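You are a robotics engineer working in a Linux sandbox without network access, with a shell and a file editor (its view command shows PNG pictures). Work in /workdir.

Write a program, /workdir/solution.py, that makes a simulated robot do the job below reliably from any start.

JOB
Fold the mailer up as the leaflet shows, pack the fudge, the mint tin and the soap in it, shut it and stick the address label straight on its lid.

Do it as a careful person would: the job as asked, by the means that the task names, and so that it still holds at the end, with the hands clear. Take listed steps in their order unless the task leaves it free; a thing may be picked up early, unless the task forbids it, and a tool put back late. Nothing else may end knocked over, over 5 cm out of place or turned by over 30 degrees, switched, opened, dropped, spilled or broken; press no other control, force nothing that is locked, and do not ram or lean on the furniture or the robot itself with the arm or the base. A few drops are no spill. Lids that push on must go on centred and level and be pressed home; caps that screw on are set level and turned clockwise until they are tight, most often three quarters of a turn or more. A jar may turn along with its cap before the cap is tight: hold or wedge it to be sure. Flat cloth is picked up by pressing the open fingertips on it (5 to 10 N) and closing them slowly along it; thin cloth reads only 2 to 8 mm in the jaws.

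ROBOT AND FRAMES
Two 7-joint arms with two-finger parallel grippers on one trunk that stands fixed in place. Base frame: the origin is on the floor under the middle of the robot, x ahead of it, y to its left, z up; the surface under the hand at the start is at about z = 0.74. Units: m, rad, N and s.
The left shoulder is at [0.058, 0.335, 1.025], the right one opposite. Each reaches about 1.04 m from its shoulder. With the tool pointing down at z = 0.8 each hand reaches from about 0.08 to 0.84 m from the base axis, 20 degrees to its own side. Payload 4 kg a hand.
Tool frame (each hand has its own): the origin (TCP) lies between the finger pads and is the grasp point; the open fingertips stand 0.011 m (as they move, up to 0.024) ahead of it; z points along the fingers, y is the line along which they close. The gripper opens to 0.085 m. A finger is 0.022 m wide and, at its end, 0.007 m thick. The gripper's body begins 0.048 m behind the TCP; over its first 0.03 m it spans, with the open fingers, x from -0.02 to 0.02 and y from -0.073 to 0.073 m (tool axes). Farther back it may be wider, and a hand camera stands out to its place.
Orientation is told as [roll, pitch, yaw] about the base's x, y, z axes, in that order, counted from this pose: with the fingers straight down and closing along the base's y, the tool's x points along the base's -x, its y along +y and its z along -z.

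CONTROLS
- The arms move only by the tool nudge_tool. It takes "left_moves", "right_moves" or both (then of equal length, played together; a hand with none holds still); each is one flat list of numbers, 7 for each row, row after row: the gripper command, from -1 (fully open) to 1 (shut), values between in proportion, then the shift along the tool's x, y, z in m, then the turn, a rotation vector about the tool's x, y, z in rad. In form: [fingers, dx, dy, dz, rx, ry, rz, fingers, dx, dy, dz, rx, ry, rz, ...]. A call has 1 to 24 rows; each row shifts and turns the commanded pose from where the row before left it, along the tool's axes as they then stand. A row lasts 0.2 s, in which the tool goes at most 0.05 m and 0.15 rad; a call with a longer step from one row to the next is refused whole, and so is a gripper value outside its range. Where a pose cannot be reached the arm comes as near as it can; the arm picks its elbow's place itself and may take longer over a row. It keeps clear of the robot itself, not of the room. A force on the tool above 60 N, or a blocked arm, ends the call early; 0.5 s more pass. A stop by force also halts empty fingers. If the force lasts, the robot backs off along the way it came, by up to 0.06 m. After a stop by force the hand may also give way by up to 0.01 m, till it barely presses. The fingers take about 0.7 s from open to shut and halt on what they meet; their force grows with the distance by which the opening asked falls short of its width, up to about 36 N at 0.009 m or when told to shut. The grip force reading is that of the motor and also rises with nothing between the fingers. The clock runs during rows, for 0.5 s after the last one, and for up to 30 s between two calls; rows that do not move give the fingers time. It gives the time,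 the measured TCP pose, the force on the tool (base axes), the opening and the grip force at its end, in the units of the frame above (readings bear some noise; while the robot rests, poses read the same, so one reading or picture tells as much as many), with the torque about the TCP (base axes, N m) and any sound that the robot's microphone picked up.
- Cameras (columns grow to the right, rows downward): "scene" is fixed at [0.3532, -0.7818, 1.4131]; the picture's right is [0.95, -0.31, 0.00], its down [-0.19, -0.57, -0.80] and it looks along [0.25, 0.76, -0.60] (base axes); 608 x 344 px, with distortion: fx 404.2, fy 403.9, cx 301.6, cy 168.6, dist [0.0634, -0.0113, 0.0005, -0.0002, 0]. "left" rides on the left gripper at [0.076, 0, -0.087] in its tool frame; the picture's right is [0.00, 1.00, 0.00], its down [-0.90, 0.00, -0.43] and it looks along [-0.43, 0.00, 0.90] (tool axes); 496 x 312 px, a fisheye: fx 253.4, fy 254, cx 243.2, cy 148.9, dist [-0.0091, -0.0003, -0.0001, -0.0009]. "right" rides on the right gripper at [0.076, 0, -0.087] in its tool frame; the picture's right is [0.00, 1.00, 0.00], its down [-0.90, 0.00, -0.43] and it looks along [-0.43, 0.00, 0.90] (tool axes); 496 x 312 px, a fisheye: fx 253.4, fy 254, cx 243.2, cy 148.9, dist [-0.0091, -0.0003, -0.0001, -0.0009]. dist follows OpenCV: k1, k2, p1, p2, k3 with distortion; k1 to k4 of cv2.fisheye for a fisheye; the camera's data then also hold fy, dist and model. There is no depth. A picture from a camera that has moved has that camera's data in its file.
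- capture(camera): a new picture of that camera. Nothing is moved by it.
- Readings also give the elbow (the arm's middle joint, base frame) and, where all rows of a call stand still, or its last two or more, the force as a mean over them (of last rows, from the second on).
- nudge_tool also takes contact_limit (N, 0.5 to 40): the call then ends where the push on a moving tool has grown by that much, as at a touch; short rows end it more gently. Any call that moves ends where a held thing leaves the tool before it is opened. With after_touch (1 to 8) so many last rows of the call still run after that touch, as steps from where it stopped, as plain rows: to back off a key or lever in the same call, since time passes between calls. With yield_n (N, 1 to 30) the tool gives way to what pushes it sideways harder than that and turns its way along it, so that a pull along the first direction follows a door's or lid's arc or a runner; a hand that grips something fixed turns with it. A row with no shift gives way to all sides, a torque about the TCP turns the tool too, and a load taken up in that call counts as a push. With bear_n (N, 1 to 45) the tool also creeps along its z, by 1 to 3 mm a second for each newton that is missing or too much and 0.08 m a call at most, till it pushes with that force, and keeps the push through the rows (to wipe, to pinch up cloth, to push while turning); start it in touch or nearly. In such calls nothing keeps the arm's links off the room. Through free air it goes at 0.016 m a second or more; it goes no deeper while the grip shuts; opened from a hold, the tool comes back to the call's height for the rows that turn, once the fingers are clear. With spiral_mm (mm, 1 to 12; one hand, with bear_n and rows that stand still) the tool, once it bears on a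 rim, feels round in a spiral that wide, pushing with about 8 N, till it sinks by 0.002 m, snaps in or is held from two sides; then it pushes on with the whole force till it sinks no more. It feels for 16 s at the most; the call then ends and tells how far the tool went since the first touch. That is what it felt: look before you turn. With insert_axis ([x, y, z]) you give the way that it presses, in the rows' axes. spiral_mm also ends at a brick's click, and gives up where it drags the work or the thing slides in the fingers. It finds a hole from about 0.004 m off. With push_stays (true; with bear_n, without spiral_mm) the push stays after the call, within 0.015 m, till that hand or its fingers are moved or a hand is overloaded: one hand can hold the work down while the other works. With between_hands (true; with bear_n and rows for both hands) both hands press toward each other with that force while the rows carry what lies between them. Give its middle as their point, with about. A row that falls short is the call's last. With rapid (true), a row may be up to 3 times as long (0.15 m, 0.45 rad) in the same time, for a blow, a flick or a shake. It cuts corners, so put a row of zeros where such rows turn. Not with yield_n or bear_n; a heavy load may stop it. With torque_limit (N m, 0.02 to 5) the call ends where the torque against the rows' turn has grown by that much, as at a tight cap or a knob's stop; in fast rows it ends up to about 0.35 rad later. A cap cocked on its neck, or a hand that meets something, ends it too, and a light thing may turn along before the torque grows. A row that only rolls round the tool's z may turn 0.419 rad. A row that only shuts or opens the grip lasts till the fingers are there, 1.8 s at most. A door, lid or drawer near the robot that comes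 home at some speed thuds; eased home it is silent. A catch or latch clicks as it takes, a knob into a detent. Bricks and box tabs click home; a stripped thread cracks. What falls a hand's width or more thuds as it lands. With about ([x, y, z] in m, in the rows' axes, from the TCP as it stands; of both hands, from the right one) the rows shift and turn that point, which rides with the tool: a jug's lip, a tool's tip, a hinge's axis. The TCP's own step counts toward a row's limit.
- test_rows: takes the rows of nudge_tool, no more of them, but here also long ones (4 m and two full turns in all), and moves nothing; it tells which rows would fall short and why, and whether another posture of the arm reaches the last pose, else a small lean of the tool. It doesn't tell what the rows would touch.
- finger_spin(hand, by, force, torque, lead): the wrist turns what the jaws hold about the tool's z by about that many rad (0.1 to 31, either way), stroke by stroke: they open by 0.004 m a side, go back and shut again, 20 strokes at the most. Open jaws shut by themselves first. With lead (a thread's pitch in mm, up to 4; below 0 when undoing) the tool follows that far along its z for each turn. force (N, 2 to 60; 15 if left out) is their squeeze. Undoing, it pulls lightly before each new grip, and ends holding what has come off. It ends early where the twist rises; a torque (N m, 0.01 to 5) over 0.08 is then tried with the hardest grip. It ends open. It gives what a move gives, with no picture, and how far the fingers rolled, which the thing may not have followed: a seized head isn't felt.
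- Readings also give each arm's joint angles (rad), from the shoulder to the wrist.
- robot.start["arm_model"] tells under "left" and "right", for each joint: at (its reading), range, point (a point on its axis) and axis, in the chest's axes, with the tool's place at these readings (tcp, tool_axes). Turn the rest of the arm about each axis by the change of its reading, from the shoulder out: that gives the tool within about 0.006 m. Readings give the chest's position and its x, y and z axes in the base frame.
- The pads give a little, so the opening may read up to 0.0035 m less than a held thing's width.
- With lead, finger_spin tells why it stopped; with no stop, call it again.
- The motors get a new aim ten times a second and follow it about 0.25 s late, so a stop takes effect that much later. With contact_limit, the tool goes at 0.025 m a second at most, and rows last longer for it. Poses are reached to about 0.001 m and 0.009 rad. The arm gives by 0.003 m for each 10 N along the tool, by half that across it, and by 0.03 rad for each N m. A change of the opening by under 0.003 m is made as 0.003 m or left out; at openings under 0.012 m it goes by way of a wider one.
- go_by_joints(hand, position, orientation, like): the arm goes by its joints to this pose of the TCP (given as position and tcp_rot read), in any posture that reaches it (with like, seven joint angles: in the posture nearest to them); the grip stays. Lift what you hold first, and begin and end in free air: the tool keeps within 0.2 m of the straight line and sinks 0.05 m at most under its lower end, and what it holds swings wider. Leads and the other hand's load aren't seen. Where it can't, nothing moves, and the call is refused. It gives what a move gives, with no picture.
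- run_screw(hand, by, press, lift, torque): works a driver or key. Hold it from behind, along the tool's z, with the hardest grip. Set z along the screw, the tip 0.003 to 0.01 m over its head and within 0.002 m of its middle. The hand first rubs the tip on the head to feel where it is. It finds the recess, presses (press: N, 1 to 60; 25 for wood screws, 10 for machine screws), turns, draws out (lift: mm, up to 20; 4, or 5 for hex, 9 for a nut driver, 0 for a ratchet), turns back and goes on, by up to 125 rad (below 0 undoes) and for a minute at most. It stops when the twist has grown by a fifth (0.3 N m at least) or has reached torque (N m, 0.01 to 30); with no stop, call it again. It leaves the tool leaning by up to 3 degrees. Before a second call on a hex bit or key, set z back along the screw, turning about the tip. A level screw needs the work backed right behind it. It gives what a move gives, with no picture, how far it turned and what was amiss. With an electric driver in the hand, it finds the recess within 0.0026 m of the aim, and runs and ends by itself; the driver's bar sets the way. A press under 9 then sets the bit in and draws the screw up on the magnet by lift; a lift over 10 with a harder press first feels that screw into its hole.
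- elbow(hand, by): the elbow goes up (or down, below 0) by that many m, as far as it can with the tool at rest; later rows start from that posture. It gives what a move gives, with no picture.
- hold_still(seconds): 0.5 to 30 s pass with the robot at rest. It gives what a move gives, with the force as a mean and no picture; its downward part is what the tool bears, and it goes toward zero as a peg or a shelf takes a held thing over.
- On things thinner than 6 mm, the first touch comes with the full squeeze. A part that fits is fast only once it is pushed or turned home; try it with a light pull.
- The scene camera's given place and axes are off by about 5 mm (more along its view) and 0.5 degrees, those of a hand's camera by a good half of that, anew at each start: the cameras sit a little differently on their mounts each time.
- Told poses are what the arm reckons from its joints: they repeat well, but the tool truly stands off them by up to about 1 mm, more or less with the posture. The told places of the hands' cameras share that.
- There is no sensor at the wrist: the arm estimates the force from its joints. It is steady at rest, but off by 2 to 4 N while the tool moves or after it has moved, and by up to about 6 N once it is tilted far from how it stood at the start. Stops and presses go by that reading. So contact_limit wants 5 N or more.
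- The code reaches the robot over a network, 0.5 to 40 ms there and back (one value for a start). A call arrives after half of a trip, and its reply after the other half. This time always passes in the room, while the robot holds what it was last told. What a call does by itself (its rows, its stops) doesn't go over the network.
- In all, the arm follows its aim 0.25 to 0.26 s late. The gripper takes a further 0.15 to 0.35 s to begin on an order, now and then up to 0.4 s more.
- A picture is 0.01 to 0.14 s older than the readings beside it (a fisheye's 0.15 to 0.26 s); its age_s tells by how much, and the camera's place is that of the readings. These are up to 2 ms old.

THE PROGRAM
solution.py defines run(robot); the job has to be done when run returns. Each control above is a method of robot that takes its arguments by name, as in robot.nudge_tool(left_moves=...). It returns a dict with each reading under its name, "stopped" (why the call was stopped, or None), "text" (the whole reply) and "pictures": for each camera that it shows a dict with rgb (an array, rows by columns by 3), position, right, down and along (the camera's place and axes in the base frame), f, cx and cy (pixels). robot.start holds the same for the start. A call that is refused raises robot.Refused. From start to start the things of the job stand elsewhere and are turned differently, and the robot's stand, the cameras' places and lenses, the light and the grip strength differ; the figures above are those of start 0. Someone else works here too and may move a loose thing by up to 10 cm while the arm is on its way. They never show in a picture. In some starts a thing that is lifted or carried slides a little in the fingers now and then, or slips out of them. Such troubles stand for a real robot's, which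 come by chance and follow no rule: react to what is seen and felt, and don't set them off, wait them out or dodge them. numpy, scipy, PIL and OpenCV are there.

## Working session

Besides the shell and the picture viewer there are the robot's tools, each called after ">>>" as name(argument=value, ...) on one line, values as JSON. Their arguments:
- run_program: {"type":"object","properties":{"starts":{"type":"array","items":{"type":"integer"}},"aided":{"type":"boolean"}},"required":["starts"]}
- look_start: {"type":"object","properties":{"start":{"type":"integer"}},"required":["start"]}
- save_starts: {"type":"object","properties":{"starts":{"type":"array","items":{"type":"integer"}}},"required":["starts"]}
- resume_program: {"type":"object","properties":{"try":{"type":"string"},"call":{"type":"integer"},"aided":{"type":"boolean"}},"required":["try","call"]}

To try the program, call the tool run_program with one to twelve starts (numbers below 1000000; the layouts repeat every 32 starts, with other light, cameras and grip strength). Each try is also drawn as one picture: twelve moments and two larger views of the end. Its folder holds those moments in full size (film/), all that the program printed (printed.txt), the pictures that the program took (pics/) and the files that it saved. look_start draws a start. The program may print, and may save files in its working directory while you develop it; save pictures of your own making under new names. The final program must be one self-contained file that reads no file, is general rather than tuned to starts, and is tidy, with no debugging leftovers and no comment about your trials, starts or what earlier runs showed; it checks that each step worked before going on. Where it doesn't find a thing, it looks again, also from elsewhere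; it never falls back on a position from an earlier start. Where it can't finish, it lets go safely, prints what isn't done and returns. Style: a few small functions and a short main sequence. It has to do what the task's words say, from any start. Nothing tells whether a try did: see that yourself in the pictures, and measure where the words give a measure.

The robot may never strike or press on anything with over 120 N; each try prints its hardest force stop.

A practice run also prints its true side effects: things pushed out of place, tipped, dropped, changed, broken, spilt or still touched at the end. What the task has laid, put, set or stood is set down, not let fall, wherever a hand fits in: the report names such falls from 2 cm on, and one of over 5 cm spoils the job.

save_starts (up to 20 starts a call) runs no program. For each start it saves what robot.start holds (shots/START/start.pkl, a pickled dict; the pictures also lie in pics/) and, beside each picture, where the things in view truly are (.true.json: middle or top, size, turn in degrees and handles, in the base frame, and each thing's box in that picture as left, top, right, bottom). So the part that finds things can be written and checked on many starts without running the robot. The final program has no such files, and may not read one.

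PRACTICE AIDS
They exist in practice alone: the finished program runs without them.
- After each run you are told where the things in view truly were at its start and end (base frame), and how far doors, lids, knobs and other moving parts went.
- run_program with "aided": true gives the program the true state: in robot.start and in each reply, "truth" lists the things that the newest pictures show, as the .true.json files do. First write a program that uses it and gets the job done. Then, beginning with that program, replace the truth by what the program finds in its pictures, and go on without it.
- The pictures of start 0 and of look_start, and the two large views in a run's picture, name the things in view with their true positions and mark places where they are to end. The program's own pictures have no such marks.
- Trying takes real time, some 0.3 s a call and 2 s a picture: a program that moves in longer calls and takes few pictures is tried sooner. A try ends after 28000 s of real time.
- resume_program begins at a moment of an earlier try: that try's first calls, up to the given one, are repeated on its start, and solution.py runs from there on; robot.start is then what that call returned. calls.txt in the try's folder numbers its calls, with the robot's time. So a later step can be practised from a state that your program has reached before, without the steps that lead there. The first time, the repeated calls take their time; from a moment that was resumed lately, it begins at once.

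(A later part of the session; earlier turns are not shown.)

View /workdir/v/a.png

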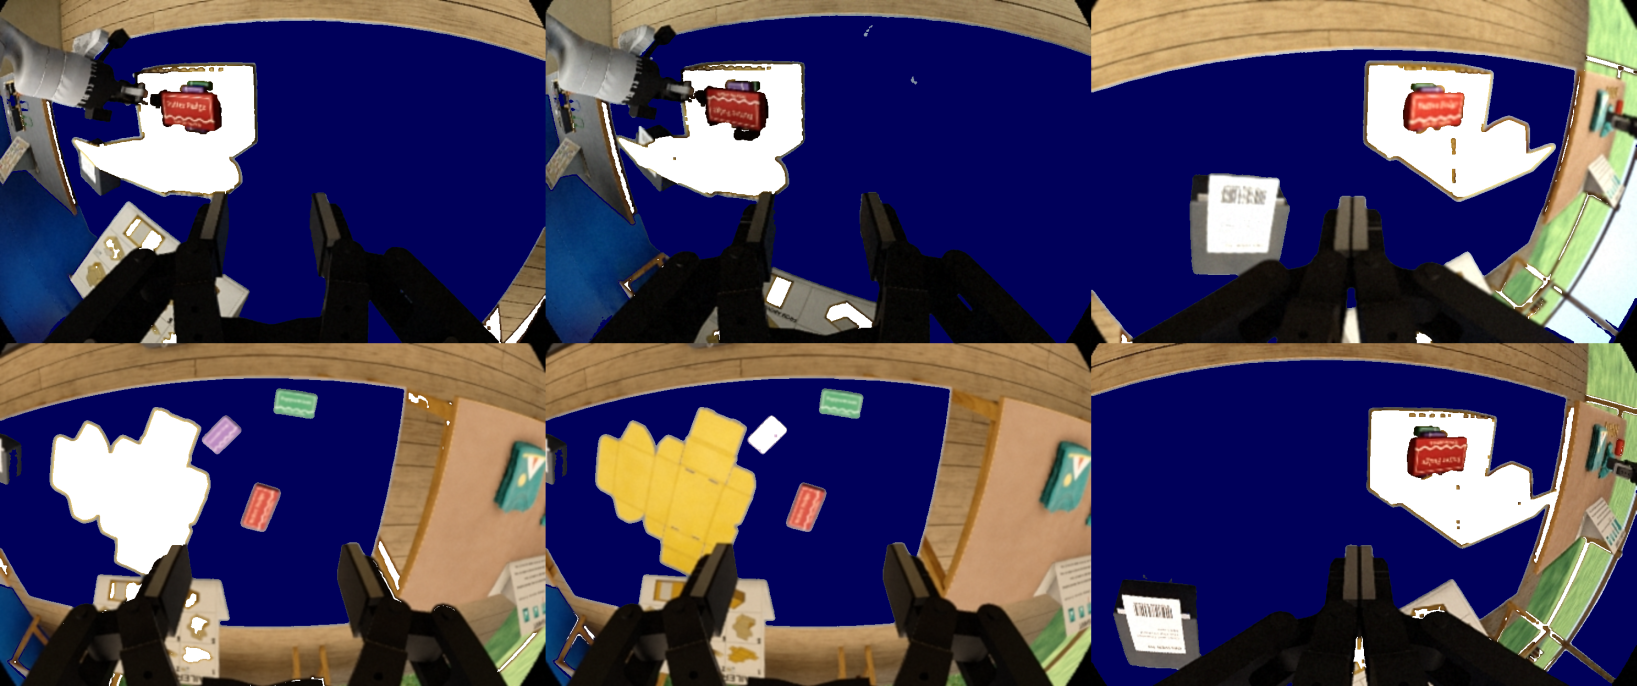

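```bash
cd /workdir && ls && wc -l src/* && cat mk2 && cat src/1_geo.py src/2_see.py
```

```text
base.py
clear.py
col.py
dev.py
e1.py
e10.py
e2.py
e3.py
e4.py
e5.py
e6.py
e7.py
e8.py
e9.py
e_label1_full.py
e_label2.py
e_pack.py
ev.py
hook.py
lg
lg2
log.txt
map32.py
mk
mk2
mock.py
mock2.py
model.py
mv
mv0.py
off.py
outline.py
pics
runs
sh2.py
sheet.py
shots
shots.pkl
solution.py
src
src_055
src_056
st1.py
start0
t1.py
t2.py
t3.py
t4.py
t5.py
t6.py
v
view.py
x1.py
x2.py
  139 src/1_geo.py
  149 src/2_see.py
  161 src/3_arms.py
  175 src/4_lay.py
  245 src/5_fold.py
   45 src/6_pack.py
   96 src/7_shut.py
   74 src/8_label.py
   29 src/9_main.py
 1113 total
#!/usr/bin/env python3
"""mk2 [final] [resume=TRY:CALL] [extra.py ...]"""
import sys,glob
s=''.join(open(f).read() for f in sorted(glob.glob('/workdir/src/[0-9]_*.py')))
if 'final' in sys.argv: s=''.join(l for l in s.splitlines(True) if not l.rstrip().endswith('# DEV')).rstrip()+'\n'
else:
    R=None
    for a in sys.argv[1:]:
        if a.startswith('resume='): t,c=a[7:].split(':'); R=open(f'/workdir/runs/{t}/state{c}.pkl','rb').read()
        else: s+=open(a).read()
    s+=f'\nRESUME = {R!r}\n'+open('/workdir/hook.py').read()
open('/workdir/solution.py','w').write(s); compile(s,'solution.py','exec'); print(s.count('\n'),'lines')
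"""Fold a mailer, pack three goods in it, shut it and label it.

Poses are 4 x 4 matrices, lengths are in m and angles in degrees. The mailer's frame lies on the
table under the middle of its base: X to its right, Y to its back, z up. A hand and the side of the
mailer that it works on are both told by a sign: LEFT or RIGHT.
"""
import contextlib
import functools
import re

import cv2
import numpy as np
from numpy.linalg import inv, norm
from scipy.ndimage import map_coordinates
from scipy.spatial.transform import Rotation

LEFT, RIGHT, FRONT, BACK = -1, 1, -1, 1
HANDS = {LEFT: 'left', RIGHT: 'right'}
TABLE = 0.74
CARD = 0.0025
GOODS = {'mint tin': (0.080, 0.048), 'soap': (0.074, 0.046), 'fudge': (0.110, 0.054)}
GOODS_HEIGHT = 0.016
LABEL, FEEDER_HEIGHT = (0.076, 0.100), 0.0758


class Failed(Exception):
    """A step of the job could not be done."""


class Slipped(Failed):
    """What a hand carried has left its fingers."""


# ---------------------------------------------------------------- geometry

def sin(a):
    return np.sin(np.radians(a))


def cos(a):
    return np.cos(np.radians(a))


def frame(rotation=np.eye(3), place=(0, 0, 0)):
    pose = np.eye(4)
    pose[:3, :3], pose[:3, 3] = rotation, place
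    return pose


def shift(x=0, y=0, z=0):
    return frame(place=(x, y, z))


def turn(axis, a):
    return frame(cv2.Rodrigues(np.radians(a) * np.eye(3)['xyz'.index(axis)])[0])


def fold(a):
    return turn('y', -a)


def point(pose, x=0, y=0, z=0):
    return (pose @ [x, y, z, 1])[:3]


def on_table(x, y, yaw=-90, **_):
    """A frame on the table. At -90 degrees its Y points away from the robot."""
    return shift(x, y, TABLE) @ turn('z', yaw)


def twist(a, b):
    return Rotation.from_matrix(a[:3, :3].T @ b[:3, :3]).as_rotvec()


def blend(a, b, t):
    return frame(a[:3, :3] @ cv2.Rodrigues(t * twist(a, b))[0], point(a) + t * (point(b) - point(a)))


def wrap(a, low=-180, period=360):
    return (a - low) % period + low


# ---------------------------------------------------------------- the things' shapes

def wall_hinge(end):
    return shift(0, end * 0.059, CARD / 2) @ turn('z', end * 90)


def side_hinge(side):
    return shift(side * 0.0983, 0, CARD / 2) @ turn('z', 90 - side * 90)


def ear_hinge(side, end, wall):
    return wall_hinge(end) @ fold(wall) @ shift(0, -side * end * 0.095) @ turn('z', -side * end * 90)


def plates(name, state):
    """A thing as plates (frame, outline in mm, thickness); state holds the mailer's crease angles."""
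    def strip(length, half, start=0):
        return (start, -half), (length, -half), (length, half), (start, half)

    def crease(*key):
        return fold(state.get(key, 0))

    if name != 'mailer':
        size, z, thick = (LABEL, FEEDER_HEIGHT, 0) if name == 'label' else (GOODS[name], GOODS_HEIGHT / 2, GOODS_HEIGHT)
        return [(shift(z=z + state.get('z', 0)), strip(500 * size[0], 500 * size[1], -500 * size[0]), thick)]
    ear = (0, 2), (49, 2.5), (53, 6), (53, 50.5), (29, 64.5), (0, 66)
    wing = (0, 2.5), (9, 4.5), (22, 10.5), (35, 20.5), (46, 33), (59, 52), (59, 87), (0, 108)
    flap = (0, -81.5), (42, -81.5), (56, -75.5), (62, -61.5), (62, 61.5), (56, 75.5), (42, 81.5), (0, 81.5)
    lid = wall_hinge(BACK) @ crease('wall', BACK) @ shift(0.069) @ crease('lid')
    parts = [(shift(z=CARD / 2), strip(98.3, 59, -98.3)), (lid, strip(114.7, 87)),
             (lid @ shift(0.1147) @ crease('flap'), flap)]
    for s in (-1, 1):
        outer = side_hinge(s) @ crease('outer', s)
        top = outer @ shift(0.069) @ crease('top', s)
        parts += [(wall_hinge(s) @ crease('wall', s), strip(68.5 + s / 2, 95)), (outer, strip(69, 59)),
                  (top, strip(6.9, 55.5)), (top @ shift(0.0069) @ crease('inner', s), strip(65.3, 53)),
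                  (lid @ shift(0, -s * 0.087) @ turn('z', -s * 90) @ crease('wing', s), [(x, s * y) for x, y in wing])]
        parts += [(ear_hinge(s, end, state.get(('wall', end), 0)) @ crease('ear', s, end),
                   [(x, s * end * y) for x, y in ear]) for end in (FRONT, BACK)]
    return [(pose, outline, CARD) for pose, outline in parts]


@functools.lru_cache(None)
def rim(outline, thick):
    """Points along a plate's edge, on both faces."""
    corners = np.array(outline) / 1000
    edge = np.vstack([np.linspace(a, b, int(norm(b - a) / 0.004) + 1, endpoint=False)
                      for a, b in zip(corners, np.roll(corners, -1, 0))])
    return np.array([(x, y, z, 1) for z in (-thick / 2, thick / 2) for x, y in edge])


def rims(name, state):
    """The edge points of all of a thing's plates in the base frame, and where each plate's points end."""
    place = on_table(state['x'], state['y'], state['yaw'])
    each = [rim(tuple(outline), thick) @ (place @ pose)[:3].T for pose, outline, thick in plates(name, state)]
    return np.vstack(each), np.cumsum([len(points) for points in each])[:-1]


# ---------------------------------------------------------------- seeing

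ZOOM = 2
# Ranges of hue and saturation and the least brightness, in a picture balanced so that the table is grey.
COLOURS = {'table': [((0, 360), (0, 0.13), 0.3), ((180, 240), (0, 0.45), 0.25)],
           'mailer': [((36, 55), (0.62, 1), 0.5), ((12, 40), (0.86, 1), 0.15)],
           'mint tin': [((80, 150), (0.22, 1), 0.2)], 'soap': [((248, 350), (0.19, 1), 0.25)],
           'fudge': [((-10, 15), (0.45, 1), 0.25)], 'label': [((0, 60), (0.1, 0.45), 1.45)]}


def distance_to(mask):
    return cv2.distanceTransform(np.uint8(~mask), cv2.DIST_L2, 5)


def blobs(mask):
    """The mask's connected patches, largest first."""
    _, labels, stats, _ = cv2.connectedComponentsWithStats(np.uint8(mask), connectivity=4)
    return [labels == i + 1 for i in np.argsort(-stats[1:, cv2.CC_STAT_AREA])[:6]]


class View:
    """A hand camera's picture. mounts holds how far each camera sits off its told place."""

    def __init__(self, hand, picture, mounts):
        self.hand, self.picture, self.mounts = hand, picture, mounts
        self.told = frame(np.array([picture[k] for k in ('right', 'down', 'along')]).T, picture['position'])
        rgb = cv2.resize(cv2.GaussianBlur(np.float32(picture['rgb']), (0, 0), 0.6), None, fx=ZOOM, fy=ZOOM)
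        r, g, b = cv2.split(rgb)
        blue = (b > np.maximum(1.08 * r, g)) & (b > 40) & (b < 2.5 * r)
        table = np.median(rgb[blue], 0) if blue.any() else 150
        self.hue, self.sat, self.light = cv2.split(cv2.cvtColor(rgb / table, cv2.COLOR_RGB2HSV))

    def mask(self, name):
        return np.any([(wrap(self.hue, hue[0]) <= hue[1]) & (sat[0] <= self.sat) & (self.sat <= sat[1]) & (self.light > light)
                       for hue, sat, light in COLOURS[name]], 0)

    def sides(self, name):
        """+1 where the picture shows the thing, -1 where it shows what lies behind it, 0 where it can't tell."""
        thing = cv2.morphologyEx(np.uint8(self.mask(name)), cv2.MORPH_CLOSE, np.ones((5, 5)))
        return np.where(thing, 1, -1 if name == 'label' else -np.int8(self.mask('table')))

    def pixels(self, points, trial=()):
        mounts = {**self.mounts, **dict(trial)}
        off = np.array([mounts.get((kind, self.hand, i), 0.0) for kind in ('offset', 'tilt') for i in range(3)])
        camera = self.told @ frame(cv2.Rodrigues(np.radians(off[3:]))[0], off[:3])
        x, y, z = ((points - point(camera)) @ camera[:3, :3]).T
        p, r = self.picture, np.hypot(x, y) + 1e-9
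        angle = np.minimum(np.arctan2(r, z), 1.4)
        scale = angle * np.polyval([*p['dist'][::-1], 1], angle ** 2) / r
        return (np.stack([p['f'] * x * scale + p['cx'], p['fy'] * y * scale + p['cy']], 1) + 0.5) * ZOOM - 0.5

    def sample(self, image, points, trial=(), order=0):
        return map_coordinates(image, self.pixels(points, trial).T[::-1], order=order)

    def draw(self, points, ends, trial=()):
        image = np.zeros(self.hue.shape, np.uint8)
        for plate in np.split(np.int32(np.round(self.pixels(points, trial) * 16)), ends):
            cv2.fillConvexPoly(image, cv2.convexHull(plate), 1, shift=4)
        return image


def coverage(views, name):
    """A function that tells how well the thing, in a given state, covers its colour and nothing else."""
    sides = [np.float32(view.sides(name)) for view in views]

    def score(state):
        shape = rims(name, state)
        return sum(cv2.sumElems(cv2.copyTo(side, view.draw(*shape)))[0] for view, side in zip(views, sides))
    return score


def fit(views, name, state, spread):
    """Lay the thing's outline on its outline in the views. spread tells how unsure each free value is.

    The new state's agreement is the share of the visible outline that matches."""
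    keys, scale = list(spread), np.array(list(spread.values()))
    start, x = np.array([state.get(key, 0) for key in keys]), np.zeros(len(keys) + len(views))
    sides = [view.sides(name) for view in views]
    near = [(distance_to(side > 0), distance_to(side < 0)) for side in sides]
    fields = [cv2.GaussianBlur(a - b, (0, 0), 1) / ZOOM for a, b in near]
    visible = [distance_to((side == 0) & (a + b > 6 * ZOOM)) > abs(a - b) for side, (a, b) in zip(sides, near)]

    def trial(x):
        return {**state, **dict(zip(keys, start + x[:len(keys)] * scale))}

    def misses(x, chosen):
        points = rims(name, trial(x))[0]
        return np.concatenate([view.sample(field, points[on], trial(x), 1) + 0.3 * swell
                               for view, field, on, swell in zip(views, fields, chosen, x[len(keys):])])

    for slack in (8, 5, 3, 2, 1.5, 1, 0.7, 0.7, 0.7):
        points, ends = rims(name, trial(x))
        inner = [cv2.erode(cv2.dilate(view.draw(points, ends, trial(x)), np.ones((7, 7))), np.ones((9, 9)))
                 for view in views]
        chosen = [view.sample(seen & (core == 0), points, trial(x)) for view, seen, core in zip(views, visible, inner)]
        miss = misses(x, chosen)
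        if len(miss) < 20:
            return {**state, 'agreement': 0}
        slope = np.array([(misses(x + 0.02 * unit, chosen) - miss) / 0.02 for unit in np.eye(len(x))])
        weighted = slope * 0.2 / (1 + (miss / slack) ** 2) ** 2
        x -= np.linalg.solve(weighted @ slope.T + np.eye(len(x)), weighted @ miss + x)
    return {**trial(x), 'agreement': np.mean(abs(miss) < 3)}


GRID = np.mgrid[0.2:1.2:0.004, -0.8:0.9:0.004].transpose(1, 2, 0)
PLACE = {'x': 0.02, 'y': 0.02, 'yaw': 5}


def from_above(views, name, z=0):
    """Which cells of GRID, at this height over the table, show the thing's colour in any of the views."""
    cells = np.c_[GRID.reshape(-1, 2), np.full(GRID.size // 2, TABLE + z)]
    return np.any([view.sample(view.mask(name), cells) for view in views], 0).reshape(GRID.shape[:2])


def table_top(views):
    """The cells of GRID where the table is seen."""
    blue = from_above(views, 'table')
    return blue & blobs(cv2.medianBlur(np.uint8(blue | from_above(views, 'mailer')), 9))[0]


def track(views, name, state, creases=()):
    """The state near this one, with new angles for these creases, that fits the views best."""
    score, span, expected = coverage(views, name), {'x': 0.03, 'y': 0.03, 'yaw': 10}, state
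    for key in [*span, *creases] * 2:
        now, doubt = (state[key], 0) if key in span else (expected.get(key, 0), 8)
        values = now + span[key] * np.linspace(-1, 1, 15) if key in span else [now, *range(0, 126, 5)]
        state = max(({**state, key: v} for v in values), key=lambda s: score(s) - doubt * abs(s[key] - now))
    return fit(views, name, state, {**PLACE, **dict.fromkeys(creases, 8)})


def best(states, least=0.82):
    """The state that agrees best with its views, or None if none agrees well enough."""
    log('   best', [round(float(s['agreement']), 2) for s in states if s]) if not any(s and s['agreement'] > 0.9 for s in states) else 0  # DEV
    return max((s for s in states if s and s['agreement'] > least), key=lambda s: s['agreement'], default=None)


def find(views, name, state=()):
    """Find a thing anywhere on the table. None if it isn't seen."""
    table, found = GRID[table_top(views)], []
    z, most = {'mailer': (0, 1e5), 'label': (FEEDER_HEIGHT, 700)}.get(name, (GOODS_HEIGHT, 800))
    for blob in blobs(cv2.medianBlur(np.uint8(from_above(views, name, z)), 5))[:1 if name == 'mailer' else 6]:
        middle = GRID[blob].mean(0)
        if 60 < blob.sum() < most and np.all((table.min(0) < middle) & (middle < table.max(0))):
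            places = {yaw: point(on_table(*middle, yaw), 0, -0.05 * (name == 'mailer')) for yaw in range(-180, 180, 6)}
            guess = max((dict(state, x=p[0], y=p[1], yaw=yaw) for yaw, p in places.items()), key=coverage(views, name))
            found.append(track(views, name, guess))
    return best(found)
```

```bash
cd /workdir && cat src/3_arms.py src/4_lay.py
```

```text
# ---------------------------------------------------------------- moving

OPEN, SHUT = 0.085, 0.0
DOWN = turn('y', 180)
SHOULDER = np.array([0.058, 0.335, 1.025])
POSTURE = [-0.3, 0.4, -0.7, 1.3, 0.3, 1.6, 2.6]


def tip_ahead(opening):
    """How far the fingertips stand ahead of the TCP."""
    return np.sqrt(0.0575 ** 2 - (opening / 2 - 0.0057) ** 2) - 0.033


def tip(x=0, y=0, z=0, spin=0, lean_x=0, lean_y=0, opening=SHUT):
    """The tool's pose with the fingertips at x, y, z and the wrist leaning toward X and Y.

    With no spin the fingers close along X and the camera is on the -Y side."""
    return (shift(x, y, z) @ turn('x', -lean_y) @ turn('y', lean_x) @ turn('z', spin + 90) @ DOWN
            @ shift(z=-tip_ahead(opening)))


def back(pose, by):
    return pose @ shift(z=-by)


def up(pose, by):
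    return shift(z=by) @ pose


def spun(pose, by):
    return frame((turn('z', by) @ pose)[:3, :3], point(pose))


def spin_of(hand, pose):
    """The pose's spin, within the range of this hand's wrist."""
    return -hand * wrap(-hand * np.degrees(np.arctan2(-pose[1, 0] - pose[0, 1], pose[1, 1] - pose[0, 0])), -70)


def path(hand, start, goal, step):
    """Poses from start to goal, at most step m apart, that spin the wrist the way round that it can go."""
    by = spin_of(hand, goal) - spin_of(hand, start)
    if abs(by) > 100:
        halfway = spun(blend(start, spun(goal, -by), 0.5), by / 2)
        return path(hand, start, halfway, step) + path(hand, halfway, goal, step)
    count = int(np.ceil(max(1, norm(point(goal) - point(start)) / step, norm(twist(start, goal)) / min(0.145, 8 * step))))
    return [blend(start, goal, (i + 1) / count) for i in range(count)]


def stretch(hand, pose):
    """How far the wrist is from the shoulder at this pose."""
    return norm(point(pose, z=-0.3095) - SHOULDER * [1, -hand, 1])


def overview(hand, x=0.3):
    return on_table(0.4, 0.03) @ tip(hand * x, 0, 0.46, lean_y=-5)


class Bot:
    """The robot, with what it was last told and what it knows of the mailer."""

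    def __init__(self, robot):
        self.robot, self.reading, self.heard = robot, robot.start, ''
        self.aim = {hand: self.pose(hand) for hand in HANDS}
        self.opening = dict.fromkeys(HANDS, OPEN)
        self.mounts, self.mailer = {}, {}
        self.taken = {}  # for a hand that carries something, the pose at which it took it

    @property
    def box(self):
        return on_table(self.mailer['x'], self.mailer['y'], self.mailer['yaw'])

    def read(self, hand, what):
        return self.reading[f'{HANDS[hand]}_{what}']

    def pose(self, hand):
        return frame(Rotation.from_euler('xyz', self.read(hand, 'tcp_rot')).as_matrix(), self.read(hand, 'position')) @ DOWN

    def rows(self, hand, way, step):
        """Cut a way of poses and openings into (opening, pose) rows."""
        rows = [(self.opening[hand], self.aim[hand])]
        for goal in way:
            opening, last = rows[-1]
            rows += [(goal, last)] if np.isscalar(goal) else [(opening, pose) for pose in path(hand, last, goal, step)]
        return rows[1:]

    def play(self, rows):
        """Send as many rows as a call takes. Returns how many are done."""
        count, moves = min(24, max(map(len, rows.values()))), {}
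        for hand, own in rows.items():
            moves[HANDS[hand] + '_moves'] = numbers = []
            for i in range(count):
                self.opening[hand], goal = own[i] if i < len(own) else (self.opening[hand], self.aim[hand])
                row = np.round([*point(inv(self.aim[hand]) @ goal), *twist(self.aim[hand], goal)], 4)
                numbers += [float(1 - 2 * self.opening[hand] / OPEN), *row.tolist()]
                self.aim[hand] = self.aim[hand] @ frame(cv2.Rodrigues(row[3:])[0], row[:3])
        self.reading = self.robot.nudge_tool(**moves)
        text, stopped = self.reading['text'], self.reading['stopped']
        self.heard += ' '.join(re.findall(r'heard:.*', text))
        self.aim.update({hand: self.pose(hand) for hand in rows if stopped or f'{HANDS[hand]} hand out of reach' in text})
        if any(float(by) > 0.015 for by in re.findall(r'short by ([\d.]+) m', text)):
            raise Failed('a pose is out of reach')
        if stopped and 'left the tool' not in stopped:
            raise Failed(stopped)
        if stopped and self.taken:
            self.taken = {}
            raise Slipped(stopped)
        return int((re.findall(r'stopped in row (\d+)', text) or [count])[0]) - 1 if stopped else count

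    def move(self, ways, step=0.04):
        """Move the hands together, each along its way of poses and openings, by step m in a row."""
        todo = {hand: self.rows(hand, way, step) for hand, way in ways.items()}
        while todo:
            done = self.play(todo)
            todo = {hand: [(rows[done][0], pose) for pose in path(hand, self.aim[hand], rows[done][1], 1.05 * step)]
                    + rows[done + 1:] for hand, rows in todo.items() if rows[done:]}

    def go(self, hand, *way, step=0.04):
        self.move({hand: way}, step)

    def wait(self, seconds):
        self.reading = self.robot.hold_still(seconds=seconds)

    def views(self, *hands):
        """Pictures from hands that rest in free air, where their aims can be put right, too."""
        self.wait(0.5)
        self.aim.update({hand: blend(self.aim[hand], self.pose(hand), 0.4) for hand in hands or HANDS})
        return [View(hand, self.robot.capture(camera=HANDS[hand])['pictures'][HANDS[hand]], self.mounts)
                for hand in hands or HANDS]

    def home(self, hand):
        """Go high over the table, with the elbow out and the wrist's whole turn ahead."""
        if np.abs(np.subtract(self.read(hand, 'joint angles'), POSTURE))[[0, 2, 6]].max() < 1.4:
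            return self.go(hand, overview(hand))
        angles = Rotation.from_matrix((overview(hand) @ DOWN)[:3, :3]).as_euler('xyz')
        self.reading = self.robot.go_by_joints(hand=HANDS[hand], position=point(overview(hand)).tolist(),
                                               orientation=angles.tolist(), like=POSTURE)
        self.wait(0.5)
        self.aim[hand] = self.pose(hand)

    def perch(self, hand):
        """Where a hand waits beside the mailer, with its camera on it."""
        return on_table(self.mailer['x'], self.mailer['y']) @ tip(hand * 0.25, -0.02, 0.25, 0, hand * 28)

    def park(self, *hands):
        self.move({hand: [self.perch(hand)] for hand in hands or HANDS})

    def look(self, *creases, hands=tuple(HANDS)):
        """Measure where the mailer is, and the angles of these creases."""
        for height in (0, 0.08):
            self.move({hand: [up(self.perch(hand), height)] for hand in hands})
            views = self.views(*hands)
            state = track(views, 'mailer', self.mailer, creases)
            if state['agreement'] < 0.92:
                again = [track(views, 'mailer', s, creases) for s in (state, find(views, 'mailer', self.mailer)) if s]
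                state = best([state, *again], 0.7)
            if state:
                self.mailer = state
                return views
        raise Failed('the mailer is not seen')


# ---------------------------------------------------------------- laying the work out

PACKING_PLACE = on_table(0.53, 0.02)
MIDDLE, RADIUS = shift(y=0.05), 0.275  # of the circle round the flat blank
GRIPS = {name: tip(z=0.0055, lean_y=12 if name == 'fudge' else -18, opening=GOODS[name][1]) for name in GOODS}


def locate(bot, name, hand):
    """Look for a thing from above, then from other places."""
    for y in (0.3, 0.42, 0.16):
        bot.go(hand, overview(hand, y))
        found = find(bot.views(hand), name)
        if found:
            return found
    raise Failed(f'the {name} is not seen')


def calibrate(bot):
    """See the flat blank from several sides, to learn its place and how the cameras sit on the hands."""
    mounts = {(kind, hand, i): spread for kind, spread in (('offset', 0.003), ('tilt', 0.4))
              for hand in HANDS for i in range(3)}
    for _ in range(3):
        bot.move({hand: [OPEN, overview(hand)] for hand in HANDS})
        views = bot.views()
        bot.mailer = find(views, 'mailer') or locate(bot, 'mailer', LEFT)
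        middle = on_table(*point(bot.box @ MIDDLE)[:2])
        tour = {h: [middle @ tip(h * 0.2, -0.06, 0.2, 0, h * 20), middle @ tip(h * 0.2, 0, 0.24, -h * 90, h * 35),
                    middle @ tip(h * 0.14, 0, 0.22, -h * 180, h * 10, -20)] for h in HANDS}
        for stop in range(3):
            bot.move({hand: [tour[hand][stop]] for hand in HANDS})
            views += bot.views()
        bot.move({hand: [tour[hand][1], overview(hand)] for hand in HANDS})
        state = fit(views, 'mailer', bot.mailer, {**PLACE, **mounts})
        log('   calibrate', state['agreement'], np.array([state[k] * (1000 if k[0] == 'offset' else 1) for k in mounts]))  # DEV
        if state['agreement'] > 0.85:
            bot.mounts.update({key: state.pop(key) for key in mounts})
            bot.mailer = state
            return views
    raise Failed('the blank could not be measured')


def plan(bot, views):
    """Choose where the mailer is worked on: clear of the table's edge, the leaflet and the feeder."""
    label = find(views[1:2], 'label') or locate(bot, 'label', RIGHT)
    label['yaw'] = wrap(label['yaw'], -180, 180)
    feeder = max(point(on_table(**label), x, y)[1] for x in (-0.06, 0.06) for y in (-0.026, 0.092))
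    y = max(0.03, feeder + 0.375)
    top = table_top(views)
    bot.edge, bot.end = np.percentile(GRID[top, 0], 0.5), np.percentile(GRID[top, 1], 99.5)
    behind = (GRID[..., 0] > bot.edge + 0.3) & (abs(GRID[..., 1] - y) < 0.2) & ~top & ~from_above(views, 'mailer')
    leaflet = GRID[blobs(cv2.morphologyEx(np.uint8(behind), cv2.MORPH_OPEN, np.ones((4, 4))))[0]]
    room = np.min(leaflet[:, 0] - np.sqrt(RADIUS ** 2 - (leaflet[:, 1] - y) ** 2)) - 0.055
    yaw = -91.5 + 50 * y
    bot.flat_place, bot.place = on_table(min(max(0.49, bot.edge + 0.07), room), y, yaw), on_table(0.515, y, yaw)
    log('   plan', np.array([bot.edge, bot.end, room, feeder, y]) * 1000)  # DEV


def leeway(bot, spots):
    """How far spots on the table lie from where the blank and the left hand will pass."""
    beside = spots[:, 1] - point(PACKING_PLACE)[1] - 0.19
    if ('top', RIGHT) in bot.mailer:
        return beside
    way = np.linspace(point(bot.box @ MIDDLE), point(bot.flat_place @ MIDDLE), 10)[:, None, :2]
    return np.min([norm(spots - way, axis=2).min(0) - RADIUS, norm(spots - point(bot.place, -0.28)[:2], axis=1) - 0.06,
                   beside], 0)


def grip(name, state):
    """The left hand's pose for the grip with which one of the goods is packed. None if it is out of reach."""
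    for spin in sorted(wrap(state['yaw'] + half, -5) for half in (0, 180)):
        pose = on_table(state['x'], state['y'], spin - 90) @ GRIPS[name]
        if spin < 250 and 0.27 < stretch(LEFT, pose) < 0.715:
            return pose
    return None


def far_grip(name, state):
    """Like grip, with the wrist leaning toward the shoulder as far as the reach needs."""
    place = point(on_table(**state), z=0.007)
    out = (place - SHOULDER) * [1, 1, 0]
    tilt = cv2.Rodrigues(np.cross(out, [0, 0, 1]) / norm(out) * np.clip((norm(out) - 0.69) / 0.33, 0, 0.5))[0]
    return frame(tilt, place) @ tip(spin=wrap(state['yaw'], 10, 180) - 90, opening=GOODS[name][1])


def pick(bot, name, choose):
    """Take one of the goods with the left hand and lift it just over the others. Returns where it lay."""
    for _ in range(4):
        state = locate(bot, name, LEFT)
        for height in (0.12, 0.035):
            pose = choose(name, state) if state else None
            if pose is not None:
                bot.go(LEFT, GOODS[name][1] + 0.022, up(pose, height))
                state = best([track(bot.views(LEFT), name, state)], 0.7)
        pose = choose(name, state) if state else None
        if pose is not None:
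            bot.go(LEFT, up(pose, 0.025))
            bot.go(LEFT, pose, step=0.01)
            bot.go(LEFT, GOODS[name][1] - 0.002)
            bot.taken = {LEFT: pose}
            bot.go(LEFT, up(pose, 0.019), step=0.01)
            return state
    raise Slipped(f'the {name} could not be taken')


def set_down(bot, pose, opening):
    bot.go(LEFT, pose, step=0.008)
    bot.taken = {}
    bot.go(LEFT, opening)


def put_aside(bot, name, others):
    """Move one of the goods to the nearest spot that is out of the way and within reach."""
    spots = GRID[::3, ::3].reshape(-1, 2)
    reach = norm(spots - SHOULDER[:2], axis=1)
    slack = np.min([leeway(bot, spots) - 0.01, spots[:, 0] - bot.edge, bot.end - spots[:, 1], reach - 0.3, 0.72 - reach]
                   + [norm(spots - [s['x'], s['y']], axis=1) - norm(GOODS[n]) / 2 - 0.02 for n, s in others.items()], 0)
    free = spots[slack > norm(GOODS[name]) / 2]
    if not len(free):
        raise Failed(f'there is no room for the {name}')
    with contextlib.suppress(Slipped):
        state = pick(bot, name, far_grip)
        x, y = min(free, key=lambda p: (grip(name, dict(state, x=p[0], y=p[1])) is None, norm(p - [state['x'], state['y']])))
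        there = shift(x - state['x'], y - state['y']) @ bot.taken[LEFT]
        bot.go(LEFT, up(there, 0.019), step=0.025)
        set_down(bot, there, GOODS[name][1] + 0.02)
    bot.go(LEFT, up(bot.aim[LEFT], 0.1))


def make_room(bot, names):
    """See to it that these goods lie out of the way and within reach."""
    for _ in range(8):
        bot.go(LEFT, overview(LEFT))
        views = bot.views(LEFT)
        goods = {name: find(views, name) or locate(bot, name, LEFT) for name in names}
        log('   goods', goods)  # DEV
        amiss = [name for name, state in goods.items()
                 if grip(name, state) is None or leeway(bot, rims(name, state)[0][:, :2]).min() < 0]
        if not amiss:
            return
        name = max(amiss, key=lambda name: goods[name]['y'])
        put_aside(bot, name, {other: state for other, state in goods.items() if other != name})
    raise Failed('the goods are in the way')


def slide(bot, goal, *creases):
    """Slide and turn the mailer to a place, under a fingertip of each hand."""
    for _ in range(14):
        now, to = bot.box @ MIDDLE, goal @ MIDDLE
        angle = np.degrees(twist(now, to)[2])
        if norm(point(bot.box) - point(goal)) < 0.012 and abs(angle) < 3:
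            return
        angle = 0 if norm(point(now) - point(to)) > 0.04 and abs(angle) > 10 else np.clip(1.6 * angle, -70, 70)
        to = frame((now @ turn('z', angle))[:3, :3], point(to))
        across = on_table(*point(bot.box, 0, 0.005)[:2], -90 - angle / 2)
        tips = {h: on_table(*point(across, h * 0.12)[:2]) @ tip(0, 0, 2 * CARD, 0, h * 15, -12) for h in HANDS}
        bot.move({hand: [SHUT, back(tips[hand], 0.12), back(tips[hand], 0.01)] for hand in HANDS})
        bot.move({hand: [up(tips[hand], -0.003)] for hand in HANDS}, step=0.005)
        count = int(2 + abs(angle) / 8)
        bot.move({hand: [shift(*point(blend(now, to, t) @ inv(now) @ across, hand * 0.12) - point(across, hand * 0.12))
                         @ bot.aim[hand] for t in np.linspace(0, 1.08, count)[1:]] for hand in HANDS}, step=0.025)
        bot.move({hand: [back(bot.aim[hand], 0.12)] for hand in HANDS})
        bot.look(*creases)
    raise Failed('the mailer does not slide into place')



def lay_out(bot):
    for hand in HANDS:
        bot.home(hand)
    plan(bot, calibrate(bot))
    make_room(bot, GOODS)
    mark('room')  # DEV
    bot.look()
    slide(bot, bot.flat_place)
```

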